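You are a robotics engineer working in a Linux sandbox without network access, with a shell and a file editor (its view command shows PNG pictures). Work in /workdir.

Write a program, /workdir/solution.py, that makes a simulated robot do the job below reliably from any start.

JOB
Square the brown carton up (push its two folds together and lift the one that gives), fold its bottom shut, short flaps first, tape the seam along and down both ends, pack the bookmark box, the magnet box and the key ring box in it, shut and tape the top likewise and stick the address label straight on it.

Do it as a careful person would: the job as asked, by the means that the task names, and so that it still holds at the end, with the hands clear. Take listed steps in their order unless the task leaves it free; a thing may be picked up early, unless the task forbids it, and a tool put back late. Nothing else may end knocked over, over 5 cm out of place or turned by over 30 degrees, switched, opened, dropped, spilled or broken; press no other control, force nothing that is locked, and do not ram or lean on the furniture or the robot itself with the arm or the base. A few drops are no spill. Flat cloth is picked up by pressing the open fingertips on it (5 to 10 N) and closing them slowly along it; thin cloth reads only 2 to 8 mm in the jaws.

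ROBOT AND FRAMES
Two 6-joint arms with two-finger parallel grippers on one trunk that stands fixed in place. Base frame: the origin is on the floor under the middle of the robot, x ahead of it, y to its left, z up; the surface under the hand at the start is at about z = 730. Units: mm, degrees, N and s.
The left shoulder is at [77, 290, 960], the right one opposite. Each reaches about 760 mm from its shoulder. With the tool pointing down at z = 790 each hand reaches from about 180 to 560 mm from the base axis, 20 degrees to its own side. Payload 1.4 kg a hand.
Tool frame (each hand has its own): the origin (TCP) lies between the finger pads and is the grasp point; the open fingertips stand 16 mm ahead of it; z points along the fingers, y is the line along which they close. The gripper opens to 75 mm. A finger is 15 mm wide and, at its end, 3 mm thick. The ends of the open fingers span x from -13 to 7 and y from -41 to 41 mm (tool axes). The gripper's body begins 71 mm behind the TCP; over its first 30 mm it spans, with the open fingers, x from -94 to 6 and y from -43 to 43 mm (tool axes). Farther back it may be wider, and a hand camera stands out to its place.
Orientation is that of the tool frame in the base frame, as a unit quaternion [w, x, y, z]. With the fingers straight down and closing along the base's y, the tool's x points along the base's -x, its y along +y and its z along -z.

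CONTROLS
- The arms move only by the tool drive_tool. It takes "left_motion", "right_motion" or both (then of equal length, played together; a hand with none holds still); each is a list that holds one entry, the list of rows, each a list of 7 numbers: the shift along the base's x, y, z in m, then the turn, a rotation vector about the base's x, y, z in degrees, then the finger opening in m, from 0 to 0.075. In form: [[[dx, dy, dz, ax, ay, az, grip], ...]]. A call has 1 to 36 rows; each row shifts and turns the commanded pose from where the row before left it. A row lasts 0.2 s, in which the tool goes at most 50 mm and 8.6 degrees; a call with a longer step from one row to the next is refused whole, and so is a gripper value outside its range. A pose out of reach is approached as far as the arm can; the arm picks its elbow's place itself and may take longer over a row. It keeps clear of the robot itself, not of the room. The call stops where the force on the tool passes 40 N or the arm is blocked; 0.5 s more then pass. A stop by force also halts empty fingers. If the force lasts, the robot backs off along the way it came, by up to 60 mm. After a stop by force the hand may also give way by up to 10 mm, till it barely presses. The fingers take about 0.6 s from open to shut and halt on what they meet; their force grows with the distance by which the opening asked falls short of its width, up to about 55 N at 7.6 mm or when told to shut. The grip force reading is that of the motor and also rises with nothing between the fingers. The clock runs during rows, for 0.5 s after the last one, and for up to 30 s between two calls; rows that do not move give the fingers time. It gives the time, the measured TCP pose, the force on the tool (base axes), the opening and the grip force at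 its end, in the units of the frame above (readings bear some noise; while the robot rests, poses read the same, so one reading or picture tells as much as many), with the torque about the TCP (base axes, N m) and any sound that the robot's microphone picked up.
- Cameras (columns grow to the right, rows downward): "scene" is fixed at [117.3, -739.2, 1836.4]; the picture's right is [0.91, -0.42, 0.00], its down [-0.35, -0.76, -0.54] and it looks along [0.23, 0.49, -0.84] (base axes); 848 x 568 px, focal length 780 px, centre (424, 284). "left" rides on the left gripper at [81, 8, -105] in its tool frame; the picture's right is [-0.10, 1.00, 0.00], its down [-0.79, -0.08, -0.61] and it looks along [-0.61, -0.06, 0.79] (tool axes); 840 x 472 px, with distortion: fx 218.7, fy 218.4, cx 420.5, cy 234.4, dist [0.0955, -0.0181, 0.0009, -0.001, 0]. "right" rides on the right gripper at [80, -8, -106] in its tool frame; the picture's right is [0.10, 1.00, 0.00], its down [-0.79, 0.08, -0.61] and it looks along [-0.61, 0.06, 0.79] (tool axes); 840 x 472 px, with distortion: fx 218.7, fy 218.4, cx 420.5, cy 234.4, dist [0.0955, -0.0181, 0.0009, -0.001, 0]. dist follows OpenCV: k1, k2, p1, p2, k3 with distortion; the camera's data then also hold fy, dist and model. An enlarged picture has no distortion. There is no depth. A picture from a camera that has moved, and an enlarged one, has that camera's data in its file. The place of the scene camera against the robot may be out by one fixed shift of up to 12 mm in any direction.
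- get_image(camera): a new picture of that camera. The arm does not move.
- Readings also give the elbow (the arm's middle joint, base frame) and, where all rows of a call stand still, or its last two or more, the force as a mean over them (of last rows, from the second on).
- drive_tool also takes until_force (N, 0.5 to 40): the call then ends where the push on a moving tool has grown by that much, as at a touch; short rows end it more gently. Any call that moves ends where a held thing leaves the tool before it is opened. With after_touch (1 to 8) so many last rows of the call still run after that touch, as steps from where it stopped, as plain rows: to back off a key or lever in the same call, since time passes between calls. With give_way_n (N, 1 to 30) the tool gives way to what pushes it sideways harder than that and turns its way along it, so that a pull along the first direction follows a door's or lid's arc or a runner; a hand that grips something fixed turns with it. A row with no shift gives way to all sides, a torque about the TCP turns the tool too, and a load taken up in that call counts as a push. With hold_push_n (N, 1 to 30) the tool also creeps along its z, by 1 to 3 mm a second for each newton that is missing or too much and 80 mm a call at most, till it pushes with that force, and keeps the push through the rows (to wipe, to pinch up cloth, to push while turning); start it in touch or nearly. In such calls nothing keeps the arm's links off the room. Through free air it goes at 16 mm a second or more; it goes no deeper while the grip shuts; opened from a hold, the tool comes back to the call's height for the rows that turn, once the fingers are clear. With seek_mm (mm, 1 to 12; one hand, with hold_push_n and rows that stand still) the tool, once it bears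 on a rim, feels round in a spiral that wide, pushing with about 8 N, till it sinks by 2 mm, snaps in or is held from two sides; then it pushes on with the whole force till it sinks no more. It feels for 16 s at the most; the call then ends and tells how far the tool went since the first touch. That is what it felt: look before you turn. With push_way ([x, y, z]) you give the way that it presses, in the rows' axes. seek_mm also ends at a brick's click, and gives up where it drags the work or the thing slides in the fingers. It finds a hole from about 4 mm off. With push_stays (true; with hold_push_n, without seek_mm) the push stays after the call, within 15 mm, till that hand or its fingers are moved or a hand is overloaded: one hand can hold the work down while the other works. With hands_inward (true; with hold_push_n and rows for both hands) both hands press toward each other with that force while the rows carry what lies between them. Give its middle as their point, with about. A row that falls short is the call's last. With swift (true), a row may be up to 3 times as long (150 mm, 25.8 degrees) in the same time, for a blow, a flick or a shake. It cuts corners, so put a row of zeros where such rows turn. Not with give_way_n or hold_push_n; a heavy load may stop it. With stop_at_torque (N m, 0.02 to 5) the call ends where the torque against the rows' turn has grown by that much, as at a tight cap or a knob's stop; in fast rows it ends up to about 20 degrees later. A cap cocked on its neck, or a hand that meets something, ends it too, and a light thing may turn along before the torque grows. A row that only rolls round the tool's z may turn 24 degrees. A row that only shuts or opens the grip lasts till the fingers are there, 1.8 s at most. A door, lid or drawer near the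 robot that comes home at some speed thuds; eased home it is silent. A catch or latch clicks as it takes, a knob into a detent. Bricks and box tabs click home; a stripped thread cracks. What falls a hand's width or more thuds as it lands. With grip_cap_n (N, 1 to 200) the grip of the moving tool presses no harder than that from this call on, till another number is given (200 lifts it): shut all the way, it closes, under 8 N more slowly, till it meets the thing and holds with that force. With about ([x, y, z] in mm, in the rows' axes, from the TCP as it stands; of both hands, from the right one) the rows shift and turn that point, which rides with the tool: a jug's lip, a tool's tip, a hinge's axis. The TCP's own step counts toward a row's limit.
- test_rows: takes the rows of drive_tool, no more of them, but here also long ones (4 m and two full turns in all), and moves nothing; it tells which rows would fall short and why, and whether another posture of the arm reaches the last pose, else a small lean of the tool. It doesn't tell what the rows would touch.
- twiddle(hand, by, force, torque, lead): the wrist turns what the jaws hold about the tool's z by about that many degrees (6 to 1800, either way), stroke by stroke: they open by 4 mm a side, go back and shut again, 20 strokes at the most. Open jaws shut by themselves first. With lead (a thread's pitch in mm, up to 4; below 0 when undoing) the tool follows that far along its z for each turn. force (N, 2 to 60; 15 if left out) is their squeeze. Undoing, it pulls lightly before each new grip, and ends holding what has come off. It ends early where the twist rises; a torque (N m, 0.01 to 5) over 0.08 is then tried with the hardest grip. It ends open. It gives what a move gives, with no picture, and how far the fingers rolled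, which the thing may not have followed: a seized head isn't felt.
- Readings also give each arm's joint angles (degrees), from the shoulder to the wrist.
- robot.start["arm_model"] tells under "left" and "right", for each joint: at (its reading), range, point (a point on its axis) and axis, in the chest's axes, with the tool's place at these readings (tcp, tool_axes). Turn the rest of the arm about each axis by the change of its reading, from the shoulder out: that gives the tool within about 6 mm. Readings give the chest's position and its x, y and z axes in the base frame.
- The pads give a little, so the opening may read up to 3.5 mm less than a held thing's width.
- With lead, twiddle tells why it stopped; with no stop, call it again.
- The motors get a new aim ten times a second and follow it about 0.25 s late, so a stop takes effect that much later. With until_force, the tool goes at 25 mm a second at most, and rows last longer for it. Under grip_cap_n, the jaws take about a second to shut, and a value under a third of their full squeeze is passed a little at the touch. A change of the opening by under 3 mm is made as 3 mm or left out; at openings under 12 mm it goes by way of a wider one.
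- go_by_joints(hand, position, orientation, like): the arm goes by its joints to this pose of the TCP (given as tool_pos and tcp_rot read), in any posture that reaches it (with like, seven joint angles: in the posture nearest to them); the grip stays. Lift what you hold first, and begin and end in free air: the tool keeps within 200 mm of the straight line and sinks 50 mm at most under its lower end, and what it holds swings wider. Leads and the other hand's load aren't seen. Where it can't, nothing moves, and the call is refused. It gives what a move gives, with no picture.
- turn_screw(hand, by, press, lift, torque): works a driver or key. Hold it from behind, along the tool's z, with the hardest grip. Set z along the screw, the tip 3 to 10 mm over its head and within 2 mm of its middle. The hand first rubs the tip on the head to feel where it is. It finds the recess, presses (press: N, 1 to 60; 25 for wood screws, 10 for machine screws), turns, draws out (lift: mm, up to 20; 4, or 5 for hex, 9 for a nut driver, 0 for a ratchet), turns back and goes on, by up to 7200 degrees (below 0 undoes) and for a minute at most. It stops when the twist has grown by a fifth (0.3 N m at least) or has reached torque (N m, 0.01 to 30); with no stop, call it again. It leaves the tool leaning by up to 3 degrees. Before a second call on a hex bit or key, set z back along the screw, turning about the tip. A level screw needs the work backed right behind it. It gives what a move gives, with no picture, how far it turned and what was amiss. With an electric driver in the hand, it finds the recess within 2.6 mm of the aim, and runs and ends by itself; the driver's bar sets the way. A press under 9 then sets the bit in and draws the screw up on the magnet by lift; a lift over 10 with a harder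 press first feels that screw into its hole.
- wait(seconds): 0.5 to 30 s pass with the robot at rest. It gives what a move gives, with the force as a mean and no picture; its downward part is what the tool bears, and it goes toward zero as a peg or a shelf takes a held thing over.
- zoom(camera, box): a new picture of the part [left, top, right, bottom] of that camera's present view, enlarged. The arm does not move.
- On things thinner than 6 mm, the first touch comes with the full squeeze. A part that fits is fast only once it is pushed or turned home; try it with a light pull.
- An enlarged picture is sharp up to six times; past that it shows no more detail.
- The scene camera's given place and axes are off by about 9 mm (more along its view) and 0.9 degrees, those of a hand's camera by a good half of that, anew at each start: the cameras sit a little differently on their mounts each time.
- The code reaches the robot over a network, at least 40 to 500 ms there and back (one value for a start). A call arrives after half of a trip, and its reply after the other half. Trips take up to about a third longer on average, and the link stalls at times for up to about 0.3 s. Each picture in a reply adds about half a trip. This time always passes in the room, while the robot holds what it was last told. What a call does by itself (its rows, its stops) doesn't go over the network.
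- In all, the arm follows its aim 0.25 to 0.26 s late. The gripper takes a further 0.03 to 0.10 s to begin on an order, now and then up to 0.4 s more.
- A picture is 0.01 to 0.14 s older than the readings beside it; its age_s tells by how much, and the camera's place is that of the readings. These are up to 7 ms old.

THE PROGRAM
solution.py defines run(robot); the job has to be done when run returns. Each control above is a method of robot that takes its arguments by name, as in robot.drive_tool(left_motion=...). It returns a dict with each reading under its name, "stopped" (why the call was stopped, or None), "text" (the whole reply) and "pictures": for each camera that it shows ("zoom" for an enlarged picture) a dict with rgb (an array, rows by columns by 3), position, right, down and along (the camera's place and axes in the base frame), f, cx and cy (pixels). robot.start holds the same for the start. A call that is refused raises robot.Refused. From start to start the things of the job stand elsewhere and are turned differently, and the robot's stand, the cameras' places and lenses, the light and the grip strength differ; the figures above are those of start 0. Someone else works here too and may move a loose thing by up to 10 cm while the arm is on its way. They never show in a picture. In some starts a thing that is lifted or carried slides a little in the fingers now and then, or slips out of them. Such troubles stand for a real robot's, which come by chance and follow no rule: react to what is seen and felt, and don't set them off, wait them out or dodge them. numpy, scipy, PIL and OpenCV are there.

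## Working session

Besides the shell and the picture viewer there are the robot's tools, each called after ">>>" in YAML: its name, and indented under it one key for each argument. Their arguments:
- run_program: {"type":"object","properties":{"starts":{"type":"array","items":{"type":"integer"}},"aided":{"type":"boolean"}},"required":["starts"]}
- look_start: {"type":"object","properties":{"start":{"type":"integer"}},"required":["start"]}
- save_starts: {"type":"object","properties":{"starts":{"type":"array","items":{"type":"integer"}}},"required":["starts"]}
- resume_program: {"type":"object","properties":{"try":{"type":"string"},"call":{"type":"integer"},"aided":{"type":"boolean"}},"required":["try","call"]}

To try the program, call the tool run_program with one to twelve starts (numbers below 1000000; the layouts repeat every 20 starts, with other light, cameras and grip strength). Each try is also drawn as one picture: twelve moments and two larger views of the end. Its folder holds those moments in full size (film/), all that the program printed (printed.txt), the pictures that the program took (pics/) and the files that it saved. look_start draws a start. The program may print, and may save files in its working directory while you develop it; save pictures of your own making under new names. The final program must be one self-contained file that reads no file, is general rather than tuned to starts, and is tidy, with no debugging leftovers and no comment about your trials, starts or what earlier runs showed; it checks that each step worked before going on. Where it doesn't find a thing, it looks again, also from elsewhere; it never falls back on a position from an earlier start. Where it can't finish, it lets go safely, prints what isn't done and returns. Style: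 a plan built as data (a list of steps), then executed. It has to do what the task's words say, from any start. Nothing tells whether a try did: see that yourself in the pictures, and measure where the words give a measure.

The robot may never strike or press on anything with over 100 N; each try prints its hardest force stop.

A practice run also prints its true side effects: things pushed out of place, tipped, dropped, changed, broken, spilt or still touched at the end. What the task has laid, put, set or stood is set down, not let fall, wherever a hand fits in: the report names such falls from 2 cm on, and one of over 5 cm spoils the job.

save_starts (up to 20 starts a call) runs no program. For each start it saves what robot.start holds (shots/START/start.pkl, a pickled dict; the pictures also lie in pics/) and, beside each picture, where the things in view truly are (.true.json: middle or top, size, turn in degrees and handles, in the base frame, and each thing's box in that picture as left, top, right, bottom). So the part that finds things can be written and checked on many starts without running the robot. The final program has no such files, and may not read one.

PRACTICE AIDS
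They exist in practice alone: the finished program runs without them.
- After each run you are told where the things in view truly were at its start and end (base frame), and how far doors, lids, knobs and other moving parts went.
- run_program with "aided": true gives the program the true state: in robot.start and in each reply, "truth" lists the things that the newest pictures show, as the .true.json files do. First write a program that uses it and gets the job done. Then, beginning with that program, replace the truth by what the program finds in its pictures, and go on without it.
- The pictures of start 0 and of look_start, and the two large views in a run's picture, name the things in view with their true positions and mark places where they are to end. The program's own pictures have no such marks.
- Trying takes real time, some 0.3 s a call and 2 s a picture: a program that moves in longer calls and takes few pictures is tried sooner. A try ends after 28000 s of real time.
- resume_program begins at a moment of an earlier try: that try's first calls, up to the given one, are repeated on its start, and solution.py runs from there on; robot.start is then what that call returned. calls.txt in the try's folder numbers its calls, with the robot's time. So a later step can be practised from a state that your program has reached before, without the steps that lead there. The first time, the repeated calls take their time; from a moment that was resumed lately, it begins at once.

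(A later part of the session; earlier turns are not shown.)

```bash
cd /workdir/dev; cat > /tmp/e1.py <<'E'
import re
s=open('/workdir/fin/h_open.py').read()
a=s.index('def prising('); b=s.index('def dragging(')
s=s[:a]+'''def best_tilt(job, moments, floor=-math.inf):
    """How far a hand is best tilted forward for some moments on the carton, and the margin."""
    return best((0, 12, 24, 36), lambda tilt, low: job.rig.ease(moments(tilt), [CARTON], max(low, floor)), 20)


def prising(carton, tilt):
    """One hand before the open end, to hold the lower layer down; the other beside the right fold."""
    fold, turn = carton.left_fold(), rz(carton.yaw)
    return {LEFT: tip_at(fold + turn @ (-144, -125, 0), turn @ ry(-27) @ leaning(-90)),
            RIGHT: tip_at(fold + turn @ (-55, -392, 0), turn @ rx(22) @ leaning(0, tilt))}


def prise_moments(carton, tilt):
    aims = prising(carton, tilt)
    return [aims, {hand: aim.up(60) for hand, aim in aims.items()}, {**aims, RIGHT: aims[RIGHT].moved((0, 50, 95))}]


def fold_stop(carton, tilt):
    turn = rz(carton.yaw)
    return tip_at(carton.left_fold() + turn @ (-0.4 * tilt, 10, 0), turn @ rx(-30) @ leaning(0, tilt))


def stop_moments(carton, tilt):
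    return [{LEFT: fold_stop(carton, tilt).moved(shift)} for shift in ((0, 0, 0), (0, 25, 15), (0, 0, 70))]


def fold_push(carton, tilt, shear, preload=None):
    """The right fold between the fingertips, pushed toward the left one."""
    c, s = cos_sin(shear)
    preload = np.interp(shear, (10, 90, 120), (22, 14, 6)) if preload is None else preload
    place = vec(0, -380, 3.4) + swung(shear) + preload * unit(vec(0, 220 + 160 * c, -160 * s))
    notch, turn = TIP - np.interp(shear, (10, 50, 90, 120), (17, 14, 10, 7)) * UP, rz(carton.yaw)
    return tip_at(carton.left_fold() + turn @ place, turn @ rx(40) @ leaning(0, tilt), 18.0, notch)


def push_moments(carton, tilt):
    aims = fold_push(carton, tilt, 10, -22), fold_push(carton, tilt, 122), fold_push(carton, tilt, 92, 0).moved((0, -60, 60))
    return [{RIGHT: aim} for aim in aims]


def opening_ease(job, carton, stand, floor):
    """The margin for opening the carton where it lies, and for raising it from there to where it is to stand."""
    tips = [prising(carton, 0)[LEFT].point, fold_stop(carton, 0).point]
    least = min(-2 * job.things["table"].overhang(tips) - 10, job.space(carton, CARTON))
    for moments in (prise_moments, stop_moments, push_moments):
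        if least > floor:
            least = min(least, best_tilt(job, partial(moments, carton), floor)[1])
    if least > floor:
        ways = raisings(carton.sheared(OPEN_SHEAR), stand, few=True)
        least = min(least, best(ways, lambda way, low: raising_ease(job, way, max(low, floor)), least)[1])
    return least


'''+s[b:]
def sub(a,b):
    global s
    assert s.count(a)==1,a; s=s.replace(a,b)
sub('''    def score(place, floor):
        least = opening_ease(job, place, floor)''','''    stand = next(standing_places(job, OPEN_SHEAR))

    def score(place, floor):
        least = opening_ease(job, place, stand, floor)''')
sub('opening_ease(job, job.carton, -5)','opening_ease(job, job.carton, stand, -5)')
sub('opening_ease(job, target, 0)','opening_ease(job, target, stand, 0)')
sub('''    job.approach(CARTON, {hand: aim.up(60) for hand, aim in prising(job.carton).items()}, ["shear"])''','''    tilt = best_tilt(job, partial(prise_moments, job.carton))[0]
    job.approach(CARTON, {hand: aim.up(60) for hand, aim in prising(job.carton, tilt).items()}, ["shear"])''')
sub('aim in prising(job.carton).items()})\n    rig.settle','aim in prising(job.carton, tilt).items()})\n    rig.settle')
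sub('''    tilt = stop_tilt(job, job.carton)[0]
    job.approach(CARTON, {LEFT: fold_stop(job.carton, tilt).up(70), RIGHT: fold_push(job.carton, job.carton.shear, -22).up(60)}, ["shear"])
    carton = job.carton
    rig.move({LEFT: fold_stop(carton, tilt).up(15), RIGHT: fold_push(carton, carton.shear, -22)})''','''    stop_tilt, tilt = (best_tilt(job, partial(moments, job.carton))[0] for moments in (stop_moments, push_moments))
    job.approach(CARTON, {LEFT: fold_stop(job.carton, stop_tilt).up(70),
                          RIGHT: fold_push(job.carton, tilt, job.carton.shear, -22).up(60)}, ["shear"])
    carton = job.carton
    rig.move({LEFT: fold_stop(carton, stop_tilt).up(15), RIGHT: fold_push(carton, tilt, carton.shear, -22)})''')
s=s.replace('fold_push(carton, shear','fold_push(carton, tilt, shear')
sub('FIRST_STAND = (vec(380, -90, 0), 35)\n','')
sub('def raising(carton, spot, yaw, along','''def standing_places(job, shear):
    """Free places for the carton to be raised to, from where both hands can take it."""
    upright = Carton(vec(0, 0, 0), np.eye(3), shear).resting()
    for x, y in nearest_first(both_ways(20, 5), both_ways(30, 3)):
        place = upright.placed(vec(380 + x, -90 + y, 0), 35)
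        if carton_ease(job, [over_shorts(place), short_pinch(place)], [place], 15) > 15:
            yield place
    raise Trouble("there is no room to stand the carton")


def raising(carton, stand, along''')
sub('end, way = spot + rz(yaw) @ pin, []','end, way = stand.at(*pin), []')
sub('wrap(yaw - carton.yaw,','wrap(stand.yaw - carton.yaw,')
sub('def raisings(carton, spot, yaw, few','def raisings(carton, stand, few')
sub('raising(carton, spot, yaw, along, skew, dip, 1)','raising(carton, stand, along, skew, dip, 1)')
sub('''        spots = nearest_first(both_ways(30, 2), both_ways(30, 2))
        raise_carton(job, LEFT, lambda carton: (way for x, y in spots for way in raisings(carton, FIRST_STAND[0] + (x, y, 0), FIRST_STAND[1])))''','''        stands = list(itertools.islice(standing_places(job, job.carton.shear), 4))
        raise_carton(job, LEFT, lambda carton: (way for stand in stands for way in raisings(carton, stand)))''')
sub('least = min(least, job.space(place, CARTON))','least = min(least, job.space(place, CARTON, overhang=25))')
open('/workdir/fin/h_open.py','w').write(s)
import sys; sys.path.insert(0,'/workdir/dev')
from ed import sub
sub('a','import cached_property','import cached_property, partial')
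E
python3 /tmp/e1.py; cat > /tmp/w1.py <<'E'
import sys; sys.path.insert(0,'/workdir/dev')
from why import *
for n in map(int,sys.argv[1:]):
    job=state(n,3); print(n,{k.split()[0]:(*map(int,t.centre[:2]),round(t.yaw)) for k,t in job.things.items()})
    st=next(standing_places(job,62))
    spots = nearest_first(both_ways(10, 8), both_ways(20, 5), both_ways(4, 3))
    def sc(c,f):
        tips = [prising(c, 0)[LEFT].point, fold_stop(c, 0).point]
        least = min(-2 * job.things["table"].overhang(tips) - 10, job.space(c, CARTON))
        for m in (prise_moments, stop_moments, push_moments):
            if least > f: least = min(least, best_tilt(job, partial(m, c), f)[1])
        return least
    c,m=best((job.carton.placed(vec(420 + x, -170 + y, 0), yaw) for x, y, yaw in spots),sc,20)
    print('  ',c.centre.round(),c.yaw,round(m),near(job,c),*['|'+why(job,M(c,best_tilt(job,partial(M,c))[0])) for M in (prise_moments, stop_moments, push_moments)])
    way,m=best(raisings(c.sheared(62),st,True),lambda w,l:raising_ease(job,w,l))
    print('   stand',st.centre.round(),round(m),why(job,[{LEFT:before_flap(way[0][1])},{LEFT:way[0][1].gripping(50),'at':way[0][0]},{LEFT:off_flap(*way[-1])}]+[{LEFT:a} for _,a in way[1:]]),[round(job.space(p,CARTON,overhang=25)) for p,_ in way[3::2]])
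    print('   way',round(job.space(job.carton,CARTON,overhang=60)),[near(job,p) for p in between(job.carton,c,3)])
E
python3 /tmp/w1.py 1 4 6 11 12 15 18
```

```text
1 {'table': (118, 258, 0), 'leaflet': (502, -245, 0), 'label': (524, 85, -17), 'bookmark': (329, 201, 0), 'magnet': (357, 117, 7), 'carton': (281, -253, -38), 'key': (478, 240, 0), 'tape': (460, -600, 45)}
   [ 420. -230.  736.] 0.0 0 leaflet:0 |0l:wrist-robot(18) 0l:finger-table(4) 0r:finger-table(10) 2l:wrist-robot(18) 2l:finger-table(4) |0l:cam-table(17) |0r:finger-tape(16)
   stand [340. -90. 861.] 14 1l:finger-at(14) [33, 39, 27]
   way 3 ['leaflet:-4', 'leaflet:-4', 'leaflet:0']
4 {'table': (145, 211, 0), 'leaflet': (537, -411, 3), 'label': (551, 65, 14), 'carton': (361, -284, -12), 'bookmark': (220, 191, 0), 'magnet': (385, 190, 180), 'key': (505, 190, -180), 'tape': (340, -660, 35)}
   [ 420. -170.  736.] 12.0 4 leaflet:4 label:17 |0l:wrist-robot(19) 2l:wrist-robot(19) | |
   stand [380. -90. 861.] 14 1l:finger-at(14) [16, 34, 32]
   way 13 ['leaflet:9', 'leaflet:-5 label:23', 'leaflet:4 label:17']
6 {'table': (153, 259, 0), 'leaflet': (536, -256, -8), 'label': (531, 65, -6), 'bookmark': (312, 156, -92), 'carton': (286, -271, -5), 'magnet': (423, 238, 0), 'key': (213, 227, 90), 'tape': (440, -620, 35)}
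   [ 400. -190.  738.] -8.0 3 leaflet:13 label:24 |0l:wrist-robot(3) 2l:wrist-robot(3) |0l:cam-bookmark(4) 1l:cam-bookmark(13) |
   stand [380. -90. 861.] 1 0l:finger-robot(10) 1l:fore-robot(18) 1l:body-at(10) [1, 20, 33]
   way 70 ['', '', 'leaflet:13 label:24']
11 {'table': (299, 255, 0), 'leaflet': (780, -284, 0), 'label': (673, 66, 0), 'bookmark': (481, 162, 4), 'carton': (498, -253, 0), 'magnet': (344, 235, 0), 'key': (584, 235, 0), 'tape': (420, -620, 35)}
   [ 450. -170.  738.] -8.0 25  | | |
   stand [420. -90. 861.] 20 1l:body-at(20) [60, 64, 23]
   way 74 ['', '', '']
12 {'table': (303, 211, 0), 'leaflet': (754, -316, 1), 'label': (711, 21, -30), 'key': (567, 143, -3), 'carton': (466, -296, 0), 'bookmark': (378, 191, 0), 'magnet': (693, 193, 0), 'tape': (440, -620, 35)}
   [ 460. -170.  736.] -4.0 22  | | |
   stand [420. -90. 861.] 18 1l:body-at(20) [76, 100, 18]
   way 49 ['', '', '']
15 {'table': (302, 207, 0), 'leaflet': (781, -334, 0), 'label': (678, 15, 0), 'bookmark': (483, 125, -9), 'carton': (500, -301, 0), 'magnet': (587, 186, 0), 'key': (347, 175, 30), 'tape': (440, -620, 35)}
   [ 460. -170.  736.] -4.0 24  | | |
   stand [420. -90. 861.] 20 1l:body-at(20) [50, 44, 20]
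   way 42 ['', '', '']
18 {'table': (146, 211, 0), 'leaflet': (549, -349, -4), 'label': (551, -6, 25), 'bookmark': (260, 142, -31), 'carton': (334, -343, 6), 'magnet': (371, 191, 0), 'key': (491, 191, 0), 'tape': (360, -620, 35)}
   [ 400. -250.  736.] -12.0 6 leaflet:6 label:18 |0l:wrist-robot(7) 0r:body-tape(14) 2l:wrist-robot(7) |0l:finger-label(16) |0r:finger-tape(14)
   stand [380. -90. 861.] 9 0l:finger-robot(13) 1l:body-at(10) [9, 12, 43]
   way 3 ['', '', 'leaflet:6 label:18']
```

```bash
cd /workdir/dev; cat > /tmp/e1.py <<'E'
s=open('/workdir/fin/h_open.py').read()
def sub(a,b):
    global s
    assert s.count(a)==1,a; s=s.replace(a,b)
a=s.index('def best_tilt('); b=s.index('def fold_stop(')
s=s[:a]+'''def best_tilt(job, moments, floor=-math.inf, tilts=(0, 12, 24, 36), enough=20):
    """How far a hand is best tilted forward for some moments on the carton, and the margin."""
    return best(tilts, lambda tilt, low: job.rig.ease(moments(tilt), [CARTON], max(low, floor)), enough)


def layer_hold(carton, tilt):
    """The fingertips before the open end, from where they go in to hold the lower layer down."""
    turn = rz(carton.yaw)
    return tip_at(carton.left_fold() + turn @ (-144, -125, 0), turn @ ry(-tilt) @ leaning(-90))


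def hold_tilt(job, carton, floor=-math.inf):
    tilt, margin = best_tilt(job, lambda tilt: [{LEFT: layer_hold(carton, tilt).up(up)} for up in (8, 60)], floor, (27, 21, 15), 8)
    return tilt, margin - (27 - tilt) / 3


def fold_lift(carton, tilt):
    turn = rz(carton.yaw)
    return tip_at(carton.left_fold() + turn @ (-55, -392, 0), turn @ rx(22) @ leaning(0, tilt))


def lift_moments(carton, tilt):
    return [{RIGHT: fold_lift(carton, tilt).moved(shift)} for shift in ((0, 0, 5), (0, -12, 60), (0, 50, 95))]


'''+s[b:]
sub('''    tips = [prising(carton, 0)[LEFT].point,''','''    tips = [layer_hold(carton, 0).point,''')
sub('''    for moments in (prise_moments,''','''    if least > floor:
        least = min(least, hold_tilt(job, carton, floor)[1])
    for moments in (lift_moments,''')
sub('''    tilt = best_tilt(job, partial(prise_moments, job.carton))[0]
    job.approach(CARTON, {hand: aim.up(60) for hand, aim in prising(job.carton, tilt).items()}, ["shear"])
    turn = rz(job.carton.yaw)
    rig.move({hand: aim.up(15) for hand, aim in prising(job.carton, tilt).items()})
''','''    tilts = hold_tilt(job, job.carton)[0], best_tilt(job, partial(lift_moments, job.carton))[0]

    def above(height):
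        return {LEFT: layer_hold(job.carton, tilts[0]).up(height), RIGHT: fold_lift(job.carton, tilts[1]).up(height)}

    job.approach(CARTON, above(60), ["shear"])
    turn = rz(job.carton.yaw)
    rig.move(above(15))
''')
a=s.index('def dragging('); b=s.index('def prise(')
s=s[:a]+'''def drag_tip(carton, hand, depth, tilt):
    return tip_at(at_height(carton.at(0, 115 * SIDE[hand], depth), TABLE_Z + 7), leaning(-10 * SIDE[hand], tilt))


def drag(job, target):
    """Slides the flat carton over the table under two fingertips."""
    rig = job.rig

    def score(hand, touch, floor):
        moments = [{hand: drag_tip(place, hand, *touch).up(up)} for place in (job.carton, target) for up in (5, 70)]
        return rig.ease(moments, [CARTON], floor)

    def tips(place, up=0, force=0):
        return {hand: drag_tip(place, hand, *touches[hand]).up(up).pushing(-force * UP) for hand in HANDS}

    options = nearest_first((0, -40, 40, -90), (15, 0, 30, 40, -12))
    touches = {hand: choose(options, partial(score, hand), "slide the carton", enough=15) for hand in HANDS}
    job.approach(CARTON, tips(job.carton, 70))
    rig.move(tips(job.carton, 25))
    rig.settle(*HANDS)
    rig.move(tips(job.carton), tips(job.carton, 0, DRAG_FORCE), speed=6)
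    rig.move(*(tips(place, 0, DRAG_FORCE) for place in slide_way(job, target) or [target]), speed=10)
    job.carton = target
    rig.move(tips(target, 70))
    if not job.glance(CARTON, HANDS, spans={"x": 21, "y": 21}):
        job.find(CARTON, RIGHT)


def slide_way(job, target):
    """Places on a free way for the flat carton, or None."""
    tight = min(6, *(job.space(place, CARTON, overhang=90) - 2 for place in (job.carton, target)))
    for back in (0, 25, 50):
        middle = between(job.carton, target, 2)[0].varied("x", -back)
        way = between(job.carton, middle, 3) + between(middle, target, 3)
        if all(job.space(place, CARTON, overhang=90) > tight for place in way):
            return way
    return None


def lay_ready(job):
    """Slides the flat carton to where both hands can open it, unless it lies there."""
    stand = next(standing_places(job, OPEN_SHEAR))

    def score(place, floor):
        least = opening_ease(job, place, stand, max(floor, -5))
        return least if least <= max(floor, -5) or slide_way(job, place) else -5

    for _ in range(3):
        margin = opening_ease(job, job.carton, stand, -5)
        if margin > 8:
            return
        spots = nearest_first(both_ways(8, 10), both_ways(20, 5), both_ways(4, 3))
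        target = choose((job.carton.placed(vec(420 + x, -170 + y, 0), yaw) for x, y, yaw in spots), score,
                        "open the carton", enough=18, least=-2)
        if margin > max(-2, opening_ease(job, target, stand, -5) - 4):
            return
        drag(job, target)


'''+s[b:]
sub('''(20, 30) if few else (20, 25, 30, 40), (30, 60) if few else (30, 60, 0), (-45, -30) if few else (-45, -30, -60, -15))''','''*(((20, 35), (30, 60), (-45, -65)) if few else ((20, 28, 35, 45), (30, 60, 0), (-45, -30, -65, -15))))''')
sub('return aim.back(90).up(20).gripping(62.0)','return aim.back(65).up(10).gripping(62.0)')
sub('''    rig.move({hand: before_flap(aims[0])}, {hand: aims[0].back(55).gripping(62.0)})''','''    rig.move({hand: aims[0].back(55).gripping(62.0)})''')
open('/workdir/fin/h_open.py','w').write(s)
import sys; sys.path.insert(0,'/workdir/dev')
from ed import sub
sub('d','return [block(ry(30) @ (5, 0, 153), ry(30), (5, 212, 155)), spanning((60, -210, 0), (195, 210, 90))]','return [block(ry(30) @ (5, 0, 153), ry(30), (5, 212, 155)), block(ry(30) @ (50, 0, 60), ry(30), (50, 212, 62)),\n                spanning((0, -210, -20), (195, 210, 1)), spanning((60, -210, 0), (195, 210, 90))]')
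E
python3 /tmp/e1.py; V=1 timeout 550 python3 dry3.py 1 6 1 3 4 6 9 11 12 15 17 18 2>&1 | cut -c1-250
```

```text
1 ok 75c 24p 9s lttgr:2@460,-600,45 mttg:4=10 otc:0@372,-170,0 stc:51 stc:15 otc:0@372,-170,0 stcu:11 stcu:11 ftsf:26@380,-80,8
3 ok 95c 28p 15s lttgr:41@340,-620,35 mttg:64=0 otc:10@396,-190,-12(11s) stc:59 stc:78 stcu:16 stcu:16 ftsf:34@380,-80,0
4 ok 95c 28p 9s lttgr:41@340,-660,35 mttg:55=0 otc:9@388,-190,-12(4s) stc:58 stc:69 stcu:16 stcu:16 ftsf:34@380,-80,0
6 ok 85c 26p 10s lttgr:28@440,-620,35 mttg:28=10 otc:8@388,-210,-8(5s) stc:27 stc:36 stcu:16 stcu:16 ftsf:25@380,-80,8
9 ok 85c 26p 9s lttgr:40@320,-620,35 mttg:62=0 otc:8@404,-170,8(5s) stc:57 stc:77 stcu:16 stcu:16 ftsf:34@380,-80,0
11 ok 85c 26p 17s lttgr:35@420,-620,35 mttg:41=20 otc:10@476,-190,8(15s) stc:59 stc:78 stcu:20 stcu:20 ftsf:34@380,-80,0
12 ok 85c 26p 17s lttgr:28@440,-620,35 mttg:36=20 otc:10@492,-190,-12(14s) stc:36 stc:81 stcu:18 stcu:18 ftsf:34@380,-80,0
15 FAIL 3 Trouble('no room to slide the carton') square_up:1973 lay_ready:1922 drag:1882 choose:35 32c 7p 12s lttgr:28@440,-620,35 mttg:40=30 otc:10@452,-170,-12(11s) stc:-211
17 ok 85c 26p 26s lttgr:41@420,-620,35 mttg:34=0 otc:10@468,-170,-8(24s) stc:42 stc:78 stcu:20 stcu:20 ftsf:34@380,-80,0
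18 ok 85c 26p 7s lttgr:40@360,-620,35 mttg:63=0 otc:9@388,-270,-12(5s) stc:21 stc:62 stcu:16 stcu:16 ftsf:23@380,-80,0
```

```bash
cd /workdir/dev; cat > /tmp/e1.py <<'E'
import sys; sys.path.insert(0,'/workdir/dev')
from ed import sub
sub('h','((0, 0, 5), (0, -12, 60), (0, 50, 95))','((0, 0, 12), (0, -12, 60), (0, 50, 95))')
sub('h','for up in (8, 60)]','for up in (14, 60)]')
sub('h','nearest_first((0, -40, 40, -90), (15, 0, 30, 40, -12))','nearest_first(both_ways(45, 2), (15, 0, 30, 40, -12))')
sub('h','for up in (5, 70)]','for up in (5, 50)]')
sub('h','job.approach(CARTON, tips(job.carton, 70))','job.approach(CARTON, tips(job.carton, 50))')
sub('h','rig.move(tips(target, 70))','rig.move(tips(target, 50))')
E
python3 /tmp/e1.py; V=1 timeout 550 python3 dry3.py 1 6 3 15 2>&1 | cut -c1-250; ./bld from=072_start3:1 tries=1
```

```text
3 ok 95c 28p 14s lttgr:41@340,-620,35 mttg:64=0 otc:10@396,-190,-12(10s) stc:59 stc:78 stcu:16 stcu:16 ftsf:34@380,-80,0
15 ok 85c 26p 13s lttgr:28@440,-620,35 mttg:40=30 otc:10@452,-170,-12(10s) stc:26 stc:81 stcu:20 stcu:20 ftsf:34@380,-80,0
resume 072_start3 62
```

>>> resume_program:
  try: "072_start3"
  call: 62
  aided: true

```text
start 3: the program ran to its end; ended at 129 s after 4 calls; force stops 0; side effects: none; picture: runs/073_start3/film.png
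truly, at the start (base frame, mm): brown carton middle [402.0, -186.0, 732.0], turned -97.0 degrees; bookmark box middle [434.0, 128.0, 742.0], turned 64.0 degrees; brown carton inside top [358.0, -180.0, 813.0], turned -97.0 degrees; magnet box middle [391.0, -8.0, 746.0], turned 178.0 degrees; key ring box middle [268.0, 52.0, 744.0], turned 111.0 degrees; address label middle [547.0, 83.0, 805.0], turned -87.0 degrees; brown carton front bottom flap middle [312.0, -175.0, 732.0], turned to 0.0 degrees (shut 90.0, open 0.0); brown carton left bottom flap middle [319.0, -145.0, 738.0], turned to 0.0 degrees (shut 90.0, open 0.0); brown carton left wall middle [406.0, -156.0, 738.0], turned to 2.0 degrees (shut 90.0, open 0.0); brown carton back bottom flap middle [292.0, -333.0, 741.0], turned to 0.0 degrees (shut 90.0, open 0.0); brown carton back wall middle [383.0, -345.0, 741.0], turned to 178.0 degrees (shut 90.0, open 0.0); brown carton right bottom flap middle [292.0, -364.0, 735.0], turned to -0.0 degrees (shut 90.0, open 0.0); brown carton right wall middle [379.0, -375.0, 735.0], turned to 2.0 degrees (shut 90.0, open 0.0); brown carton left top flap middle [493.0, -167.0, 738.0], turned to 0.0 degrees (shut 90.0, open 0.0); brown carton front top flap middle [493.0, -197.0, 732.0], turned to 0.0 degrees (shut 90.0, open 0.0); brown carton back top flap middle [474.0, -356.0, 741.0], turned to 0.0 degrees (shut 90.0, open 0.0)
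truly, at the end (base frame, mm): brown carton middle [402.0, -186.0, 732.0], turned -97.0 degrees; bookmark box middle [466.0, 186.0, 742.0], turned 64.0 degrees; brown carton inside top [358.0, -180.0, 813.0], turned -97.0 degrees; magnet box middle [391.0, -8.0, 746.0], turned 178.0 degrees; key ring box middle [268.0, 52.0, 744.0], turned 111.0 degrees; address label middle [547.0, 83.0, 805.0], turned -87.0 degrees; label feeder middle [573.0, 84.0, 767.0], turned -87.0 degrees; teal tape gun middle [351.0, -542.0, 759.0], turned 25.0 degrees; brown carton back bottom flap middle [292.0, -333.0, 741.0], turned to 0.0 degrees (shut 90.0, open 0.0); brown carton left bottom flap middle [319.0, -145.0, 738.0], turned to 0.0 degrees (shut 90.0, open 0.0); brown carton left wall middle [406.0, -156.0, 738.0], turned to 2.0 degrees (shut 90.0, open 0.0); brown carton back wall middle [383.0, -345.0, 741.0], turned to 178.0 degrees (shut 90.0, open 0.0); brown carton front bottom flap middle [312.0, -175.0, 732.0], turned to 0.0 degrees (shut 90.0, open 0.0); brown carton left top flap middle [493.0, -167.0, 738.0], turned to 0.0 degrees (shut 90.0, open 0.0); brown carton back top flap middle [474.0, -356.0, 741.0], turned to 0.0 degrees (shut 90.0, open 0.0); brown carton front top flap middle [493.0, -197.0, 732.0], turned to 0.0 degrees (shut 90.0, open 0.0)
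truly, parts that move: brown carton front bottom flap turns from 90 (shut) to 0 (open) degrees: 0 at the start, 0 to 0 on the way, 0 at the end; brown carton left bottom flap turns from 90 (shut) to 0 (open) degrees: 0 at the start, 0 to 0 on the way, 0 at the end; brown carton left wall turns from 90 (shut) to 0 (open) degrees: 2 at the start, 2 to 2 on the way, 2 at the end; brown carton back bottom flap turns from 90 (shut) to 0 (open) degrees: 0 at the start, 0 to 0 on the way, 0 at the end; brown carton back wall turns from 90 (shut) to 0 (open) degrees: 178 at the start, 178 to 178 on the way, 178 at the end; brown carton right bottom flap turns from 90 (shut) to 0 (open) degrees: -0 at the start, -0 to -0 on the way, -0 at the end; brown carton right wall turns from 90 (shut) to 0 (open) degrees: 2 at the start, 2 to 2 on the way, 2 at the end; brown carton left top flap turns from 90 (shut) to 0 (open) degrees: 0 at the start, 0 to 0 on the way, 0 at the end
Trying to set the boxes aside: the bookmark box has moved.
Not done: set the boxes aside; lay the tape gun ready; square the carton up; stand it bottom up; set it square; fold the bottom's short flaps.
```

```bash
cd /workdir/dev; cat > /tmp/e1.py <<'E'
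import sys; sys.path.insert(0,'/workdir/dev')
from ed import sub
sub('z','''    for _ in range(TRIES):
        try:
            step.action(job, *step.arguments)
            return True
        except (Trouble, job.rig.robot.Refused) as trouble:
            print(f"Trying to {step.words}: {trouble}.")
            if not isinstance(trouble, Moved):
                back_off(job)
''','''    tries = TRIES
    while tries > 0:
        try:
            step.action(job, *step.arguments)
            return True
        except Moved as news:
            print(f"About to {step.words}: {news}.")
            tries -= 0.25
        except (Trouble, job.rig.robot.Refused) as trouble:
            print(f"Trying to {step.words}: {trouble}.")
            tries -= 1
            back_off(job)
''')
E
python3 /tmp/e1.py; cat > G <<'E'
#!/bin/bash
# G [RUN] [pattern] [n]: log of a run
d=$(ls -d /workdir/runs/${1:-}* | tail -1); grep -E "${2:-.}" $d/log.txt | tail -${3:-40} | cut -c1-${W:-175}
E
chmod +x G; ./G 073; ./bld from=072_start3:1 tries=1
```

```text
== 1 set the boxes aside
#1 approach:1520/t L[439,117,796] F[-2,1,0] g75 c[392,-266,736] w2 b:0,0,0,0 t:0,0,0,0
  see bookmark p1 m0.59/456 [442,117,742] y64 err[-19,-61,0] -0.2 REJECTED
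#3 view_from:1469/t L[392,147,958] F[2,0,1] g75 
  see bookmark p2 m0.53/636 [446,121,742] y64 err[-20,-65,0] -0.2 REJECTED
  see bookmark p2 m1.00/684 [476,183,742] y64 err[10,-3,0] -0.1 
PRINT Trying to set the boxes aside: the bookmark box has moved.
== 1 FAILED call 66 cpu 2
PRINT Not done: set the boxes aside; lay the tape gun ready; square the carton up; stand it bottom up; set it square; fold the bottom's short flaps.
resume 072_start3 62
```

>>> resume_program:
  try: "072_start3"
  call: 62
  aided: true

```text
start 3: the program ran to its end; ended at 149 s after 19 calls; force stops 0; side effects: order magnets is still touched; picture: runs/074_start3/film.png
truly, at the start (base frame, mm): brown carton middle [402.0, -186.0, 732.0], turned -97.0 degrees; bookmark box middle [434.0, 128.0, 742.0], turned 64.0 degrees; brown carton inside top [358.0, -180.0, 813.0], turned -97.0 degrees; magnet box middle [391.0, -8.0, 746.0], turned 178.0 degrees; key ring box middle [268.0, 52.0, 744.0], turned 111.0 degrees; address label middle [547.0, 83.0, 805.0], turned -87.0 degrees; brown carton front bottom flap middle [312.0, -175.0, 732.0], turned to 0.0 degrees (shut 90.0, open 0.0); brown carton left bottom flap middle [319.0, -145.0, 738.0], turned to 0.0 degrees (shut 90.0, open 0.0); brown carton left wall middle [406.0, -156.0, 738.0], turned to 2.0 degrees (shut 90.0, open 0.0); brown carton back bottom flap middle [292.0, -333.0, 741.0], turned to 0.0 degrees (shut 90.0, open 0.0); brown carton back wall middle [383.0, -345.0, 741.0], turned to 178.0 degrees (shut 90.0, open 0.0); brown carton right bottom flap middle [292.0, -364.0, 735.0], turned to -0.0 degrees (shut 90.0, open 0.0); brown carton right wall middle [379.0, -375.0, 735.0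], turned to 2.0 degrees (shut 90.0, open 0.0); brown carton left top flap middle [493.0, -167.0, 738.0], turned to 0.0 degrees (shut 90.0, open 0.0); brown carton front top flap middle [493.0, -197.0, 732.0], turned to 0.0 degrees (shut 90.0, open 0.0); brown carton back top flap middle [474.0, -356.0, 741.0], turned to 0.0 degrees (shut 90.0, open 0.0)
truly, at the end (base frame, mm): brown carton middle [402.0, -186.0, 732.0], turned -97.0 degrees; bookmark box middle [466.0, 186.0, 742.0], turned 64.0 degrees; brown carton inside top [358.0, -180.0, 813.0], turned -97.0 degrees; magnet box middle [257.0, 238.0, 760.0], turned -180.0 degrees; address label middle [547.0, 83.0, 805.0], turned -87.0 degrees; teal tape gun middle [351.0, -542.0, 759.0], turned 25.0 degrees; label feeder middle [573.0, 84.0, 767.0], turned -87.0 degrees; brown carton back bottom flap middle [292.0, -333.0, 741.0], turned to 0.0 degrees (shut 90.0, open 0.0); brown carton left bottom flap middle [319.0, -145.0, 738.0], turned to 0.0 degrees (shut 90.0, open 0.0); brown carton back wall middle [383.0, -345.0, 741.0], turned to 178.0 degrees (shut 90.0, open 0.0); brown carton front bottom flap middle [312.0, -175.0, 732.0], turned to 0.0 degrees (shut 90.0, open 0.0); brown carton left wall middle [406.0, -156.0, 738.0], turned to 2.0 degrees (shut 90.0, open 0.0); brown carton back top flap middle [474.0, -356.0, 741.0], turned to 0.0 degrees (shut 90.0, open 0.0)
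truly, parts that move: brown carton front bottom flap turns from 90 (shut) to 0 (open) degrees: 0 at the start, 0 to 0 on the way, 0 at the end; brown carton left bottom flap turns from 90 (shut) to 0 (open) degrees: 0 at the start, 0 to 0 on the way, 0 at the end; brown carton left wall turns from 90 (shut) to 0 (open) degrees: 2 at the start, 2 to 2 on the way, 2 at the end; brown carton back bottom flap turns from 90 (shut) to 0 (open) degrees: 0 at the start, 0 to 0 on the way, 0 at the end; brown carton back wall turns from 90 (shut) to 0 (open) degrees: 178 at the start, 178 to 178 on the way, 178 at the end; brown carton right bottom flap turns from 90 (shut) to 0 (open) degrees: -0 at the start, -0 to -0 on the way, -0 at the end; brown carton right wall turns from 90 (shut) to 0 (open) degrees: 2 at the start, 2 to 2 on the way, 2 at the end; brown carton left top flap turns from 90 (shut) to 0 (open) degrees: 0 at the start, 0 to 0 on the way, 0 at the end
About to set the boxes aside: the bookmark box has moved.
Trying to set the boxes aside: left hand out of reach, approached as far as the arm can: row 1 (row 1: the arm would meet the robot's body.
Not done: set the boxes aside; lay the tape gun ready; square the carton up; stand it bottom up; set it square; fold the bottom's short flaps.
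```

```bash
cd /workdir/dev; W=230 ./G 074 . 22; grep -rh "robot's body" ../runs/0[0-7]*/printed.txt | cut -c1-200 | sort | uniq -c | head -5
```

```text
#3 view_from:1469/t L[390,147,957] F[2,0,1] g75 
  see bookmark p2 m0.52/636 [445,122,742] y64 err[-21,-64,0] -0.2 REJECTED
  see bookmark p2 m1.00/684 [475,183,742] y64 err[9,-3,0] 0.0 
PRINT About to set the boxes aside: the bookmark box has moved.
#5 approach:1520/t L[415,-10,799] F[0,0,-1] g75 
#6 approach:1520/t L[415,-10,794] F[0,0,1] g75 
  see magnet p3 m0.98/492 [400,-10,746] y-2 err[9,-2,0] 0.0 
#8 pick_box:1607/m L[417,-10,773] F[0,0,0] g75 
#9 pick_box:1608/s L[415,-11,772] F[0,0,0] g75 
#10 pick_box:1608/s L[414,-9,770] F[-1,0,0] g75 
#11 pick_box:1609/m L[414,-11,735] F[1,0,0] g75 
#12 pick_box:1613/s L[415,-10,734] F[0,1,0] g75 
#13 pick_box:1614/g L[415,-10,733] F[0,0,0] g54 
#14 pick_box:1621/m L[414,-10,784] F[1,0,-2] g54 
#15 move_box:1640/t L[283,238,786] F[1,0,-1] g54 
#16 set_down:1628/m L[283,237,750] F[0,0,0] g54 
#17 set_down:1629/s L[283,237,749] F[0,0,-1] g54 
#18 set_down:1629/s L[283,237,749] F[0,-1,-1] g54 
#19 set_down:1630/m L[283,237,749] F[0,-1,-2] g54  >> left hand out of reach, approached as far as the arm can: row 1 (row 1: the arm would meet the robot's body
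PRINT Trying to set the boxes aside: left hand out of reach, approached as far as the arm can: row 1 (row 1: the arm would meet the robot's body.
== 1 FAILED call 81 cpu 3
PRINT Not done: set the boxes aside; lay the tape gun ready; square the carton up; stand it bottom up; set it square; fold the bottom's short flaps.
      1 Trying to set the boxes aside: left hand out of reach, approached as far as the arm can: row 1 (row 1: the arm would meet the robot's body.
```

```bash
cd /workdir/dev; cat > p1.py <<'E'

def run(robot):
    job=Job(robot); rig=job.rig; rng=np.random.default_rng(1); out=[]; body=stacked(ROBOT_BODY)
    rig.move({LEFT:Aim(vec(380,250,900),leaning(0,10),75.),RIGHT:Aim(vec(300,-650,1000),leaning(-50,20),75.)})
    h=LEFT; p0,R0=rig[h].read_pose(); t0=time.time()
    while len(out)<900:
        p=vec(rng.uniform(170,360),rng.uniform(-150,330),rng.uniform(735,960) if rng.random()<.5 else 750); R=rz(rng.uniform(-180,180))@ry(rng.uniform(-45,45))@leaning(rng.uniform(-180,180))
        q,m=inverse(h,p,R)
        if m<4: continue
        own=balls(h,chain(h,q),60)[:-5]; g=(gaps(own[:,:3],body)-own[:,3]).min()
        if not -25<g<30: continue
        q2,m2=inverse(h,p+(70,0,40),R)
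        if m2<3 or abs(q2[5])>100: continue
        a,b,c=Aim(p0,R0,60.),Aim(p+(70,0,40),R,60.),Aim(p,R,60.)
        try: r=robot.test_rows(left_motion=[[row_of(a,b),row_of(b,c)]])
        except robot.Refused as e: out.append((p,R,g,'refused '+str(e))); continue
        out.append((p,R,g,r['text']))
    pickle.dump(out,open('probe.pkl','wb'))
E
./bld p1.py
```

```text
(no output)
```

>>> run_program:
  starts: [3]

```text
start 3: the program ran to its end; ended at 64 s after 901 calls; force stops 0; side effects: none; picture: runs/075_start3/film.png
truly, at the start (base frame, mm): brown carton middle [402.0, -186.0, 732.0], turned -97.0 degrees; bookmark box middle [434.0, 128.0, 742.0], turned 64.0 degrees; brown carton inside top [358.0, -180.0, 813.0], turned -97.0 degrees; magnet box middle [391.0, -8.0, 746.0], turned 178.0 degrees; key ring box middle [268.0, 52.0, 744.0], turned 111.0 degrees; address label middle [547.0, 83.0, 805.0], turned -87.0 degrees; brown carton front bottom flap middle [312.0, -175.0, 732.0], turned to 0.0 degrees (shut 90.0, open 0.0); brown carton left bottom flap middle [319.0, -145.0, 738.0], turned to 0.0 degrees (shut 90.0, open 0.0); brown carton left wall middle [406.0, -156.0, 738.0], turned to 2.0 degrees (shut 90.0, open 0.0); brown carton back bottom flap middle [292.0, -333.0, 741.0], turned to 0.0 degrees (shut 90.0, open 0.0); brown carton back wall middle [383.0, -345.0, 741.0], turned to 178.0 degrees (shut 90.0, open 0.0); brown carton right bottom flap middle [292.0, -364.0, 735.0], turned to -0.0 degrees (shut 90.0, open 0.0); brown carton right wall middle [379.0, -375.0, 735.0], turned to 2.0 degrees (shut 90.0, open 0.0); brown carton left top flap middle [493.0, -167.0, 738.0], turned to 0.0 degrees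 (shut 90.0, open 0.0); brown carton front top flap middle [493.0, -197.0, 732.0], turned to 0.0 degrees (shut 90.0, open 0.0); brown carton back top flap middle [474.0, -356.0, 741.0], turned to 0.0 degrees (shut 90.0, open 0.0)
truly, at the end (base frame, mm): brown carton middle [402.0, -186.0, 732.0], turned -97.0 degrees; bookmark box middle [434.0, 128.0, 742.0], turned 64.0 degrees; brown carton inside top [358.0, -180.0, 813.0], turned -97.0 degrees; magnet box middle [391.0, -8.0, 746.0], turned 178.0 degrees; key ring box middle [268.0, 52.0, 744.0], turned 111.0 degrees; address label middle [547.0, 83.0, 805.0], turned -87.0 degrees; teal tape gun middle [351.0, -542.0, 759.0], turned 25.0 degrees; label feeder middle [573.0, 84.0, 767.0], turned -87.0 degrees; brown carton right bottom flap middle [292.0, -364.0, 735.0], turned to -0.0 degrees (shut 90.0, open 0.0); brown carton right wall middle [379.0, -375.0, 735.0], turned to 2.0 degrees (shut 90.0, open 0.0); brown carton back bottom flap middle [292.0, -333.0, 741.0], turned to 0.0 degrees (shut 90.0, open 0.0); brown carton back wall middle [383.0, -345.0, 741.0], turned to 178.0 degrees (shut 90.0, open 0.0); brown carton right top flap middle [466.0, -385.0, 735.0], turned to -0.0 degrees (shut 90.0, open 0.0); brown carton left bottom flap middle [319.0, -145.0, 738.0], turned to 0.0 degrees (shut 90.0, open 0.0); brown carton left wall middle [406.0, -156.0, 738.0], turned to 2.0 degrees (shut 90.0, open 0.0); brown carton back top flap middle [474.0, -356.0, 741.0], turned to 0.0 degrees (shut 90.0, open 0.0)
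truly, parts that move: brown carton front bottom flap turns from 90 (shut) to 0 (open) degrees: 0 at the start, 0 to 0 on the way, 0 at the end; brown carton left bottom flap turns from 90 (shut) to 0 (open) degrees: 0 at the start, 0 to 0 on the way, 0 at the end; brown carton left wall turns from 90 (shut) to 0 (open) degrees: 2 at the start, 2 to 2 on the way, 2 at the end; brown carton back bottom flap turns from 90 (shut) to 0 (open) degrees: 0 at the start, 0 to 0 on the way, 0 at the end; brown carton back wall turns from 90 (shut) to 0 (open) degrees: 178 at the start, 178 to 178 on the way, 178 at the end; brown carton right bottom flap turns from 90 (shut) to 0 (open) degrees: -0 at the start, -0 to -0 on the way, -0 at the end; brown carton right wall turns from 90 (shut) to 0 (open) degrees: 2 at the start, 2 to 2 on the way, 2 at the end; brown carton left top flap turns from 90 (shut) to 0 (open) degrees: 0 at the start, 0 to 0 on the way, 0 at the end
```

```bash
cd /workdir/dev; cat > /tmp/w2.py <<'E'
import sys,re,collections; sys.path.insert(0,'/workdir/dev')
from why import *
D=pickle.load(open('/workdir/runs/075_start3/probe.pkl','rb'))
C=collections.Counter(re.sub(r'[-\d.]+','#',t)[:150] for *_,t in D)
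for k,v in C.most_common(5): print(v,repr(k))
body=stacked(ROBOT_BODY); rows=[]
for p,R,g,t in D:
    q,m=inverse(LEFT,p,R); own=balls(LEFT,chain(LEFT,q),60)[:-5]; G=(gaps(own[:,:3],body)-own[:,3]).min(0); i=G.argmin()
    rows.append((part(i,len(own)+5),int(g//8*8),'body' in t))
for P in sorted({r[0] for r in rows}):
    print(P,[f"{b}:{sum(r[2] for r in rows if r[:2]==(P,b))}/{sum(r[:2]==(P,b) for r in rows)}" for b in range(-24,32,8)])
job=obj('074','fit003')
E
python3 /tmp/w2.py 2>&1 | cut -c1-260
```

```text
532 "left hand would fall short: row # (row #: the arm would meet the robot's body; short by # mm and # degrees; no clear posture reaches the last pose fro"
321 'every row is in reach'
47 "left hand would fall short: row #, # (row #: the arm would meet the robot's body; short by # mm and # degrees; no clear posture reaches the last pose "
body ['-24:28/28', '-16:47/47', '-8:33/33', '0:19/19', '8:19/19', '16:16/17', '24:10/11']
cam ['-24:48/59', '-16:46/64', '-8:40/69', '0:31/56', '8:25/56', '16:20/63', '24:4/46']
finger ['-24:9/10', '-16:13/16', '-8:19/29', '0:23/32', '8:18/44', '16:21/44', '24:12/30']
fore ['-24:0/0', '-16:0/0', '-8:1/1', '0:0/0', '8:0/3', '16:0/2', '24:0/2']
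wrist ['-24:12/12', '-16:9/10', '-8:14/14', '0:10/13', '8:9/11', '16:4/12', '24:1/6']
```

```bash
cd /workdir/dev; cat > /tmp/w2.py <<'E'
import sys,re,collections; sys.path.insert(0,'/workdir/dev')
from why import *
import matplotlib; matplotlib.use('Agg'); import matplotlib.pyplot as plt
D=pickle.load(open('/workdir/runs/075_start3/probe.pkl','rb'))
print([t for *_,t in D if 'body' in t][3][:400])
B=np.array([balls(LEFT,chain(LEFT,inverse(LEFT,p,R)[0]),60)[:-5] for p,R,g,t in D]); Y=np.array(['body' in t for *_,t in D])
P=np.array([part(i,B.shape[1]+5) for i in range(B.shape[1])])
fig,ax=plt.subplots(2,4,figsize=(14,7))
for k,n in enumerate(('finger','body','cam','wrist')):
    X=B[~Y][:,P==n].reshape(-1,4); ax[0,k].plot(X[:,0]-X[:,3],X[:,2],'.',ms=2); ax[0,k].set_title(n+' ok: x-r,z'); ax[0,k].set_xlim(0,260); ax[0,k].set_ylim(700,1100); ax[0,k].grid()
    X=X[X[:,2]<900]; ax[1,k].plot(X[:,0]-X[:,3],X[:,1],'.',ms=2); ax[1,k].set_xlim(0,260); ax[1,k].grid()
plt.tight_layout(); plt.savefig('/workdir/w/a.png',dpi=70)
E
python3 /tmp/w2.py 2>&1 | cut -c1-460
```

```text
Traceback (most recent call last):
  File "/tmp/w2.py", line 3, in <module>
    import matplotlib; matplotlib.use('Agg'); import matplotlib.pyplot as plt
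    ^^^^^^^^^^^^^^^^^
ModuleNotFoundError: No module named 'matplotlib'
```

View /workdir/w/a.png

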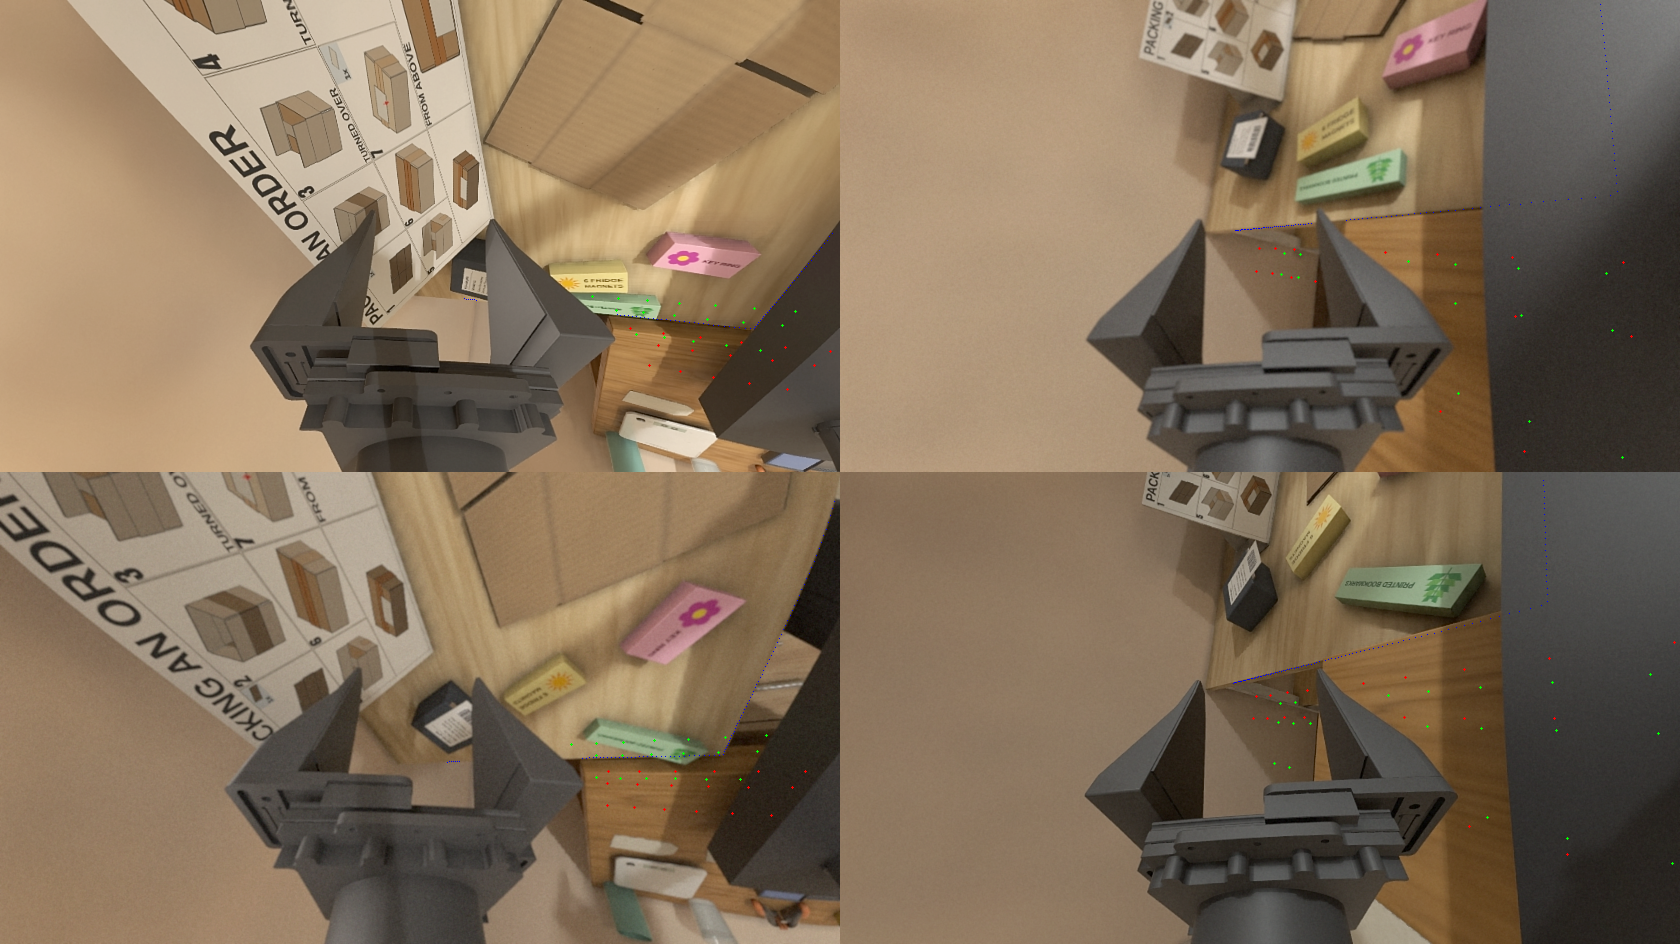

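```bash
cd /workdir/dev; cat > /tmp/w2.py <<'E'
import sys,re,collections; sys.path.insert(0,'/workdir/dev')
from why import *
from scipy.optimize import minimize
D=pickle.load(open('/workdir/runs/075_start3/probe.pkl','rb'))
print([t for *_,t in D if 'body' in t][3][:400])
Ls=[chain(LEFT,inverse(LEFT,p,R)[0]) for p,R,g,t in D]
B=np.array([balls(LEFT,l,60)[:-5] for l in Ls]); Y=np.array(['body' in t for *_,t in D])
P=np.array([part(i,B.shape[1]+5) for i in range(B.shape[1])]); N=('finger','body','cam','wrist','fore')
def dist(X,v):
    S=stacked([spanning((-140,-410,v[1]),(v[0],410,v[2]))]); return gaps(X.reshape(-1,3),S).min(0).reshape(X.shape[:-1])
def f(v,ret=False):
    G=dist(B[...,:3],v)-B[...,3]; g=np.min([G[:,P==n].min(1)-m for n,m in zip(N,v[3:])],0)
    if ret: return g
    return np.logaddexp(0,np.where(Y,g,-g)/3).mean()+1e-5*(v[0]-140)**2
for v0 in ([140,843,893,10,30,5,10,5],[140,760,893,10,30,5,10,5]):
    r=minimize(f,v0,method='Powell',options=dict(xtol=.5,ftol=1e-3,maxfev=700)); g=f(r.x,True); print(r.x.round(),r.fun,((g<0)!=Y).sum(),np.percentile(g[Y],[90,97,100]).round(),np.percentile(g[~Y],[0,3,10]).round())
# a few spheres in the tool frame
T=np.array([l.tcp for l in Ls]); R=np.array([l.rotation for l in Ls]); G0=None
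def f2(v,ret=False):
    G=dist(B[:,TOOL_BALLS:,:3],v)-B[:,TOOL_BALLS:,3]-v[3]; S=v[4:].reshape(-1,4)
    g=np.minimum(G.min(1),(dist(T[:,None]+np.einsum('nij,kj->nki',R,S[:,:3]),v)-S[:,3]).min(1))
    if ret: return g
    return np.logaddexp(0,np.where(Y,g,-g)/2).mean()+1e-5*(v[0]-140)**2
r=minimize(f2,[140,843,893,10,-44,0,-100,85,0,0,-30,40,80,8,-110,25,-44,0,-60,50],method='Powell',options=dict(xtol=.5,ftol=1e-4,maxfev=9000)); g=f2(r.x,True); print(r.x.round(),r.fun,((g<0)!=Y).sum(),np.percentile(g[Y],[90,97,100]).round(),np.percentile(g[~Y],[0,3,10]).round())
E
python3 /tmp/w2.py 2>&1 | cut -c1-460
```

```text
left hand would fall short: row 2 (row 2: the arm would meet the robot's body; short by 24.0 mm and 0.0 degrees; no clear posture reaches the last pose from here; it does with the tool turned by [23.0, 19.0, 2.0] degrees about the base axes)
[151. 814. 841.  20.   6.   5.  10.   6.] 0.15622136751008256 37 [-5. -0. 41.] [-12.  -1.   2.]
[132. 709. 834.  34.  29.  21.  26. -30.] 0.22570491251505181 63 [-3.  3. 38.] [-16.  -8.  -0.]
[ 148.  815.  848.    7.  -36.    1.  -61.   85.   22.  -55.   22.    5.   84.    8. -124.   32.  -44.    0.  -60.   50.] 0.2229271143246655 50 [-4.  1. 46.] [-21.  -4.   1.]
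```

```bash
cd /workdir/dev; cat >> /tmp/w2.py <<'E'
E
cat > /tmp/w3.py <<'E'
exec(open('/tmp/w2.py').read().split('def dist')[0].replace("print([t","0 and print([t"))
def f(v,ret=False):
    S=stacked([spanning((-140,-410,v[1]),(v[0],410,v[2])),spanning((-140,-v[4],300),(v[3],v[4],v[1])),spanning((-140,-410,v[2]),(v[5],410,v[6]))])
    G=gaps(B[...,:3].reshape(-1,3),S).min(0).reshape(B.shape[:2])-B[...,3]; g=np.min([G[:,P==n].min(1)-m for n,m in zip(N,v[7:])],0)
    if ret: return g
    return np.logaddexp(0,np.where(Y,g,-g)/2).clip(0,5).mean()
for v0 in ([155,810,850,100,100,120,893,15,6,5,10,6],[165,800,855,120,150,100,893,5,0,0,0,0]):
    r=minimize(f,v0,method='Powell',options=dict(xtol=.5,ftol=1e-3,maxfev=900)); g=f(r.x,True); print(r.x.round(),r.fun,((g<0)!=Y).sum(),np.percentile(g[Y],[90,97,100]).round(),np.percentile(g[~Y],[0,3,10]).round())
for i in np.argsort(-g*Y)[:6]: print(round(g[i]),D[i][0].round(),D[i][1][:,2].round(1),D[i][1][:,0].round(1),D[i][3][28:110])
im=cv2.imread(sorted(glob.glob('/workdir/runs/074_start3/film/*'))[-3]); print(im.shape); cv2.imwrite('/workdir/w/a.png',cv2.resize(im,None,fx=.8,fy=.8))
E
python3 /tmp/w3.py 2>&1 | cut -c1-200
```

```text
[152. 813. 839. 130. 282.  63. 893.  18.   0.   5.  10.   6.] 0.10615467668110806 35 [-5. -0. 43.] [-11.  -1.   2.]
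[158. 807. 845. 132. 156.  68. 890.  11.  -4.  -2.   1.   0.] 0.10548054466323663 30 [-4.  0. 45.] [-12.  -1.   2.]
45 [177. 299. 917.] [ 0. -0. -1.] [ 0.2 -1.   0. ] row 2 (row 2: the arm would meet the robot's body; short by 10.0 mm and 0.0 degree
34 [176. 286. 910.] [ 0.1  0.  -1. ] [ 0.2 -1.   0. ] row 2 (row 2: the arm would meet the robot's body; short by 27.0 mm and 0.0 degree
32 [188. 218. 907.] [ 0.4  0.1 -0.9] [-0.9  0.4 -0.3] row 2 (row 2: the arm would meet the robot's body; short by 25.0 mm and 0.0 degree
30 [233. 273. 859.] [ 0.4 -0.4 -0.8] [-0.9 -0.2 -0.4] row 2 (row 2: the arm would meet the robot's body; short by 41.0 mm and 0.0 degree
16 [200. 257. 865.] [ 0.4  0.3 -0.8] [-0.9  0.1 -0.4] row 2 (row 2: the arm would meet the robot's body; short by 52.0 mm and 0.0 degree
7 [232. 243. 829.] [ 0.3 -0.3 -0.9] [-0.3 -0.9  0.2] row 2 (row 2: the arm would meet the robot's body; short by 4.0 mm and 0.0 degrees
(400, 640, 3)
```

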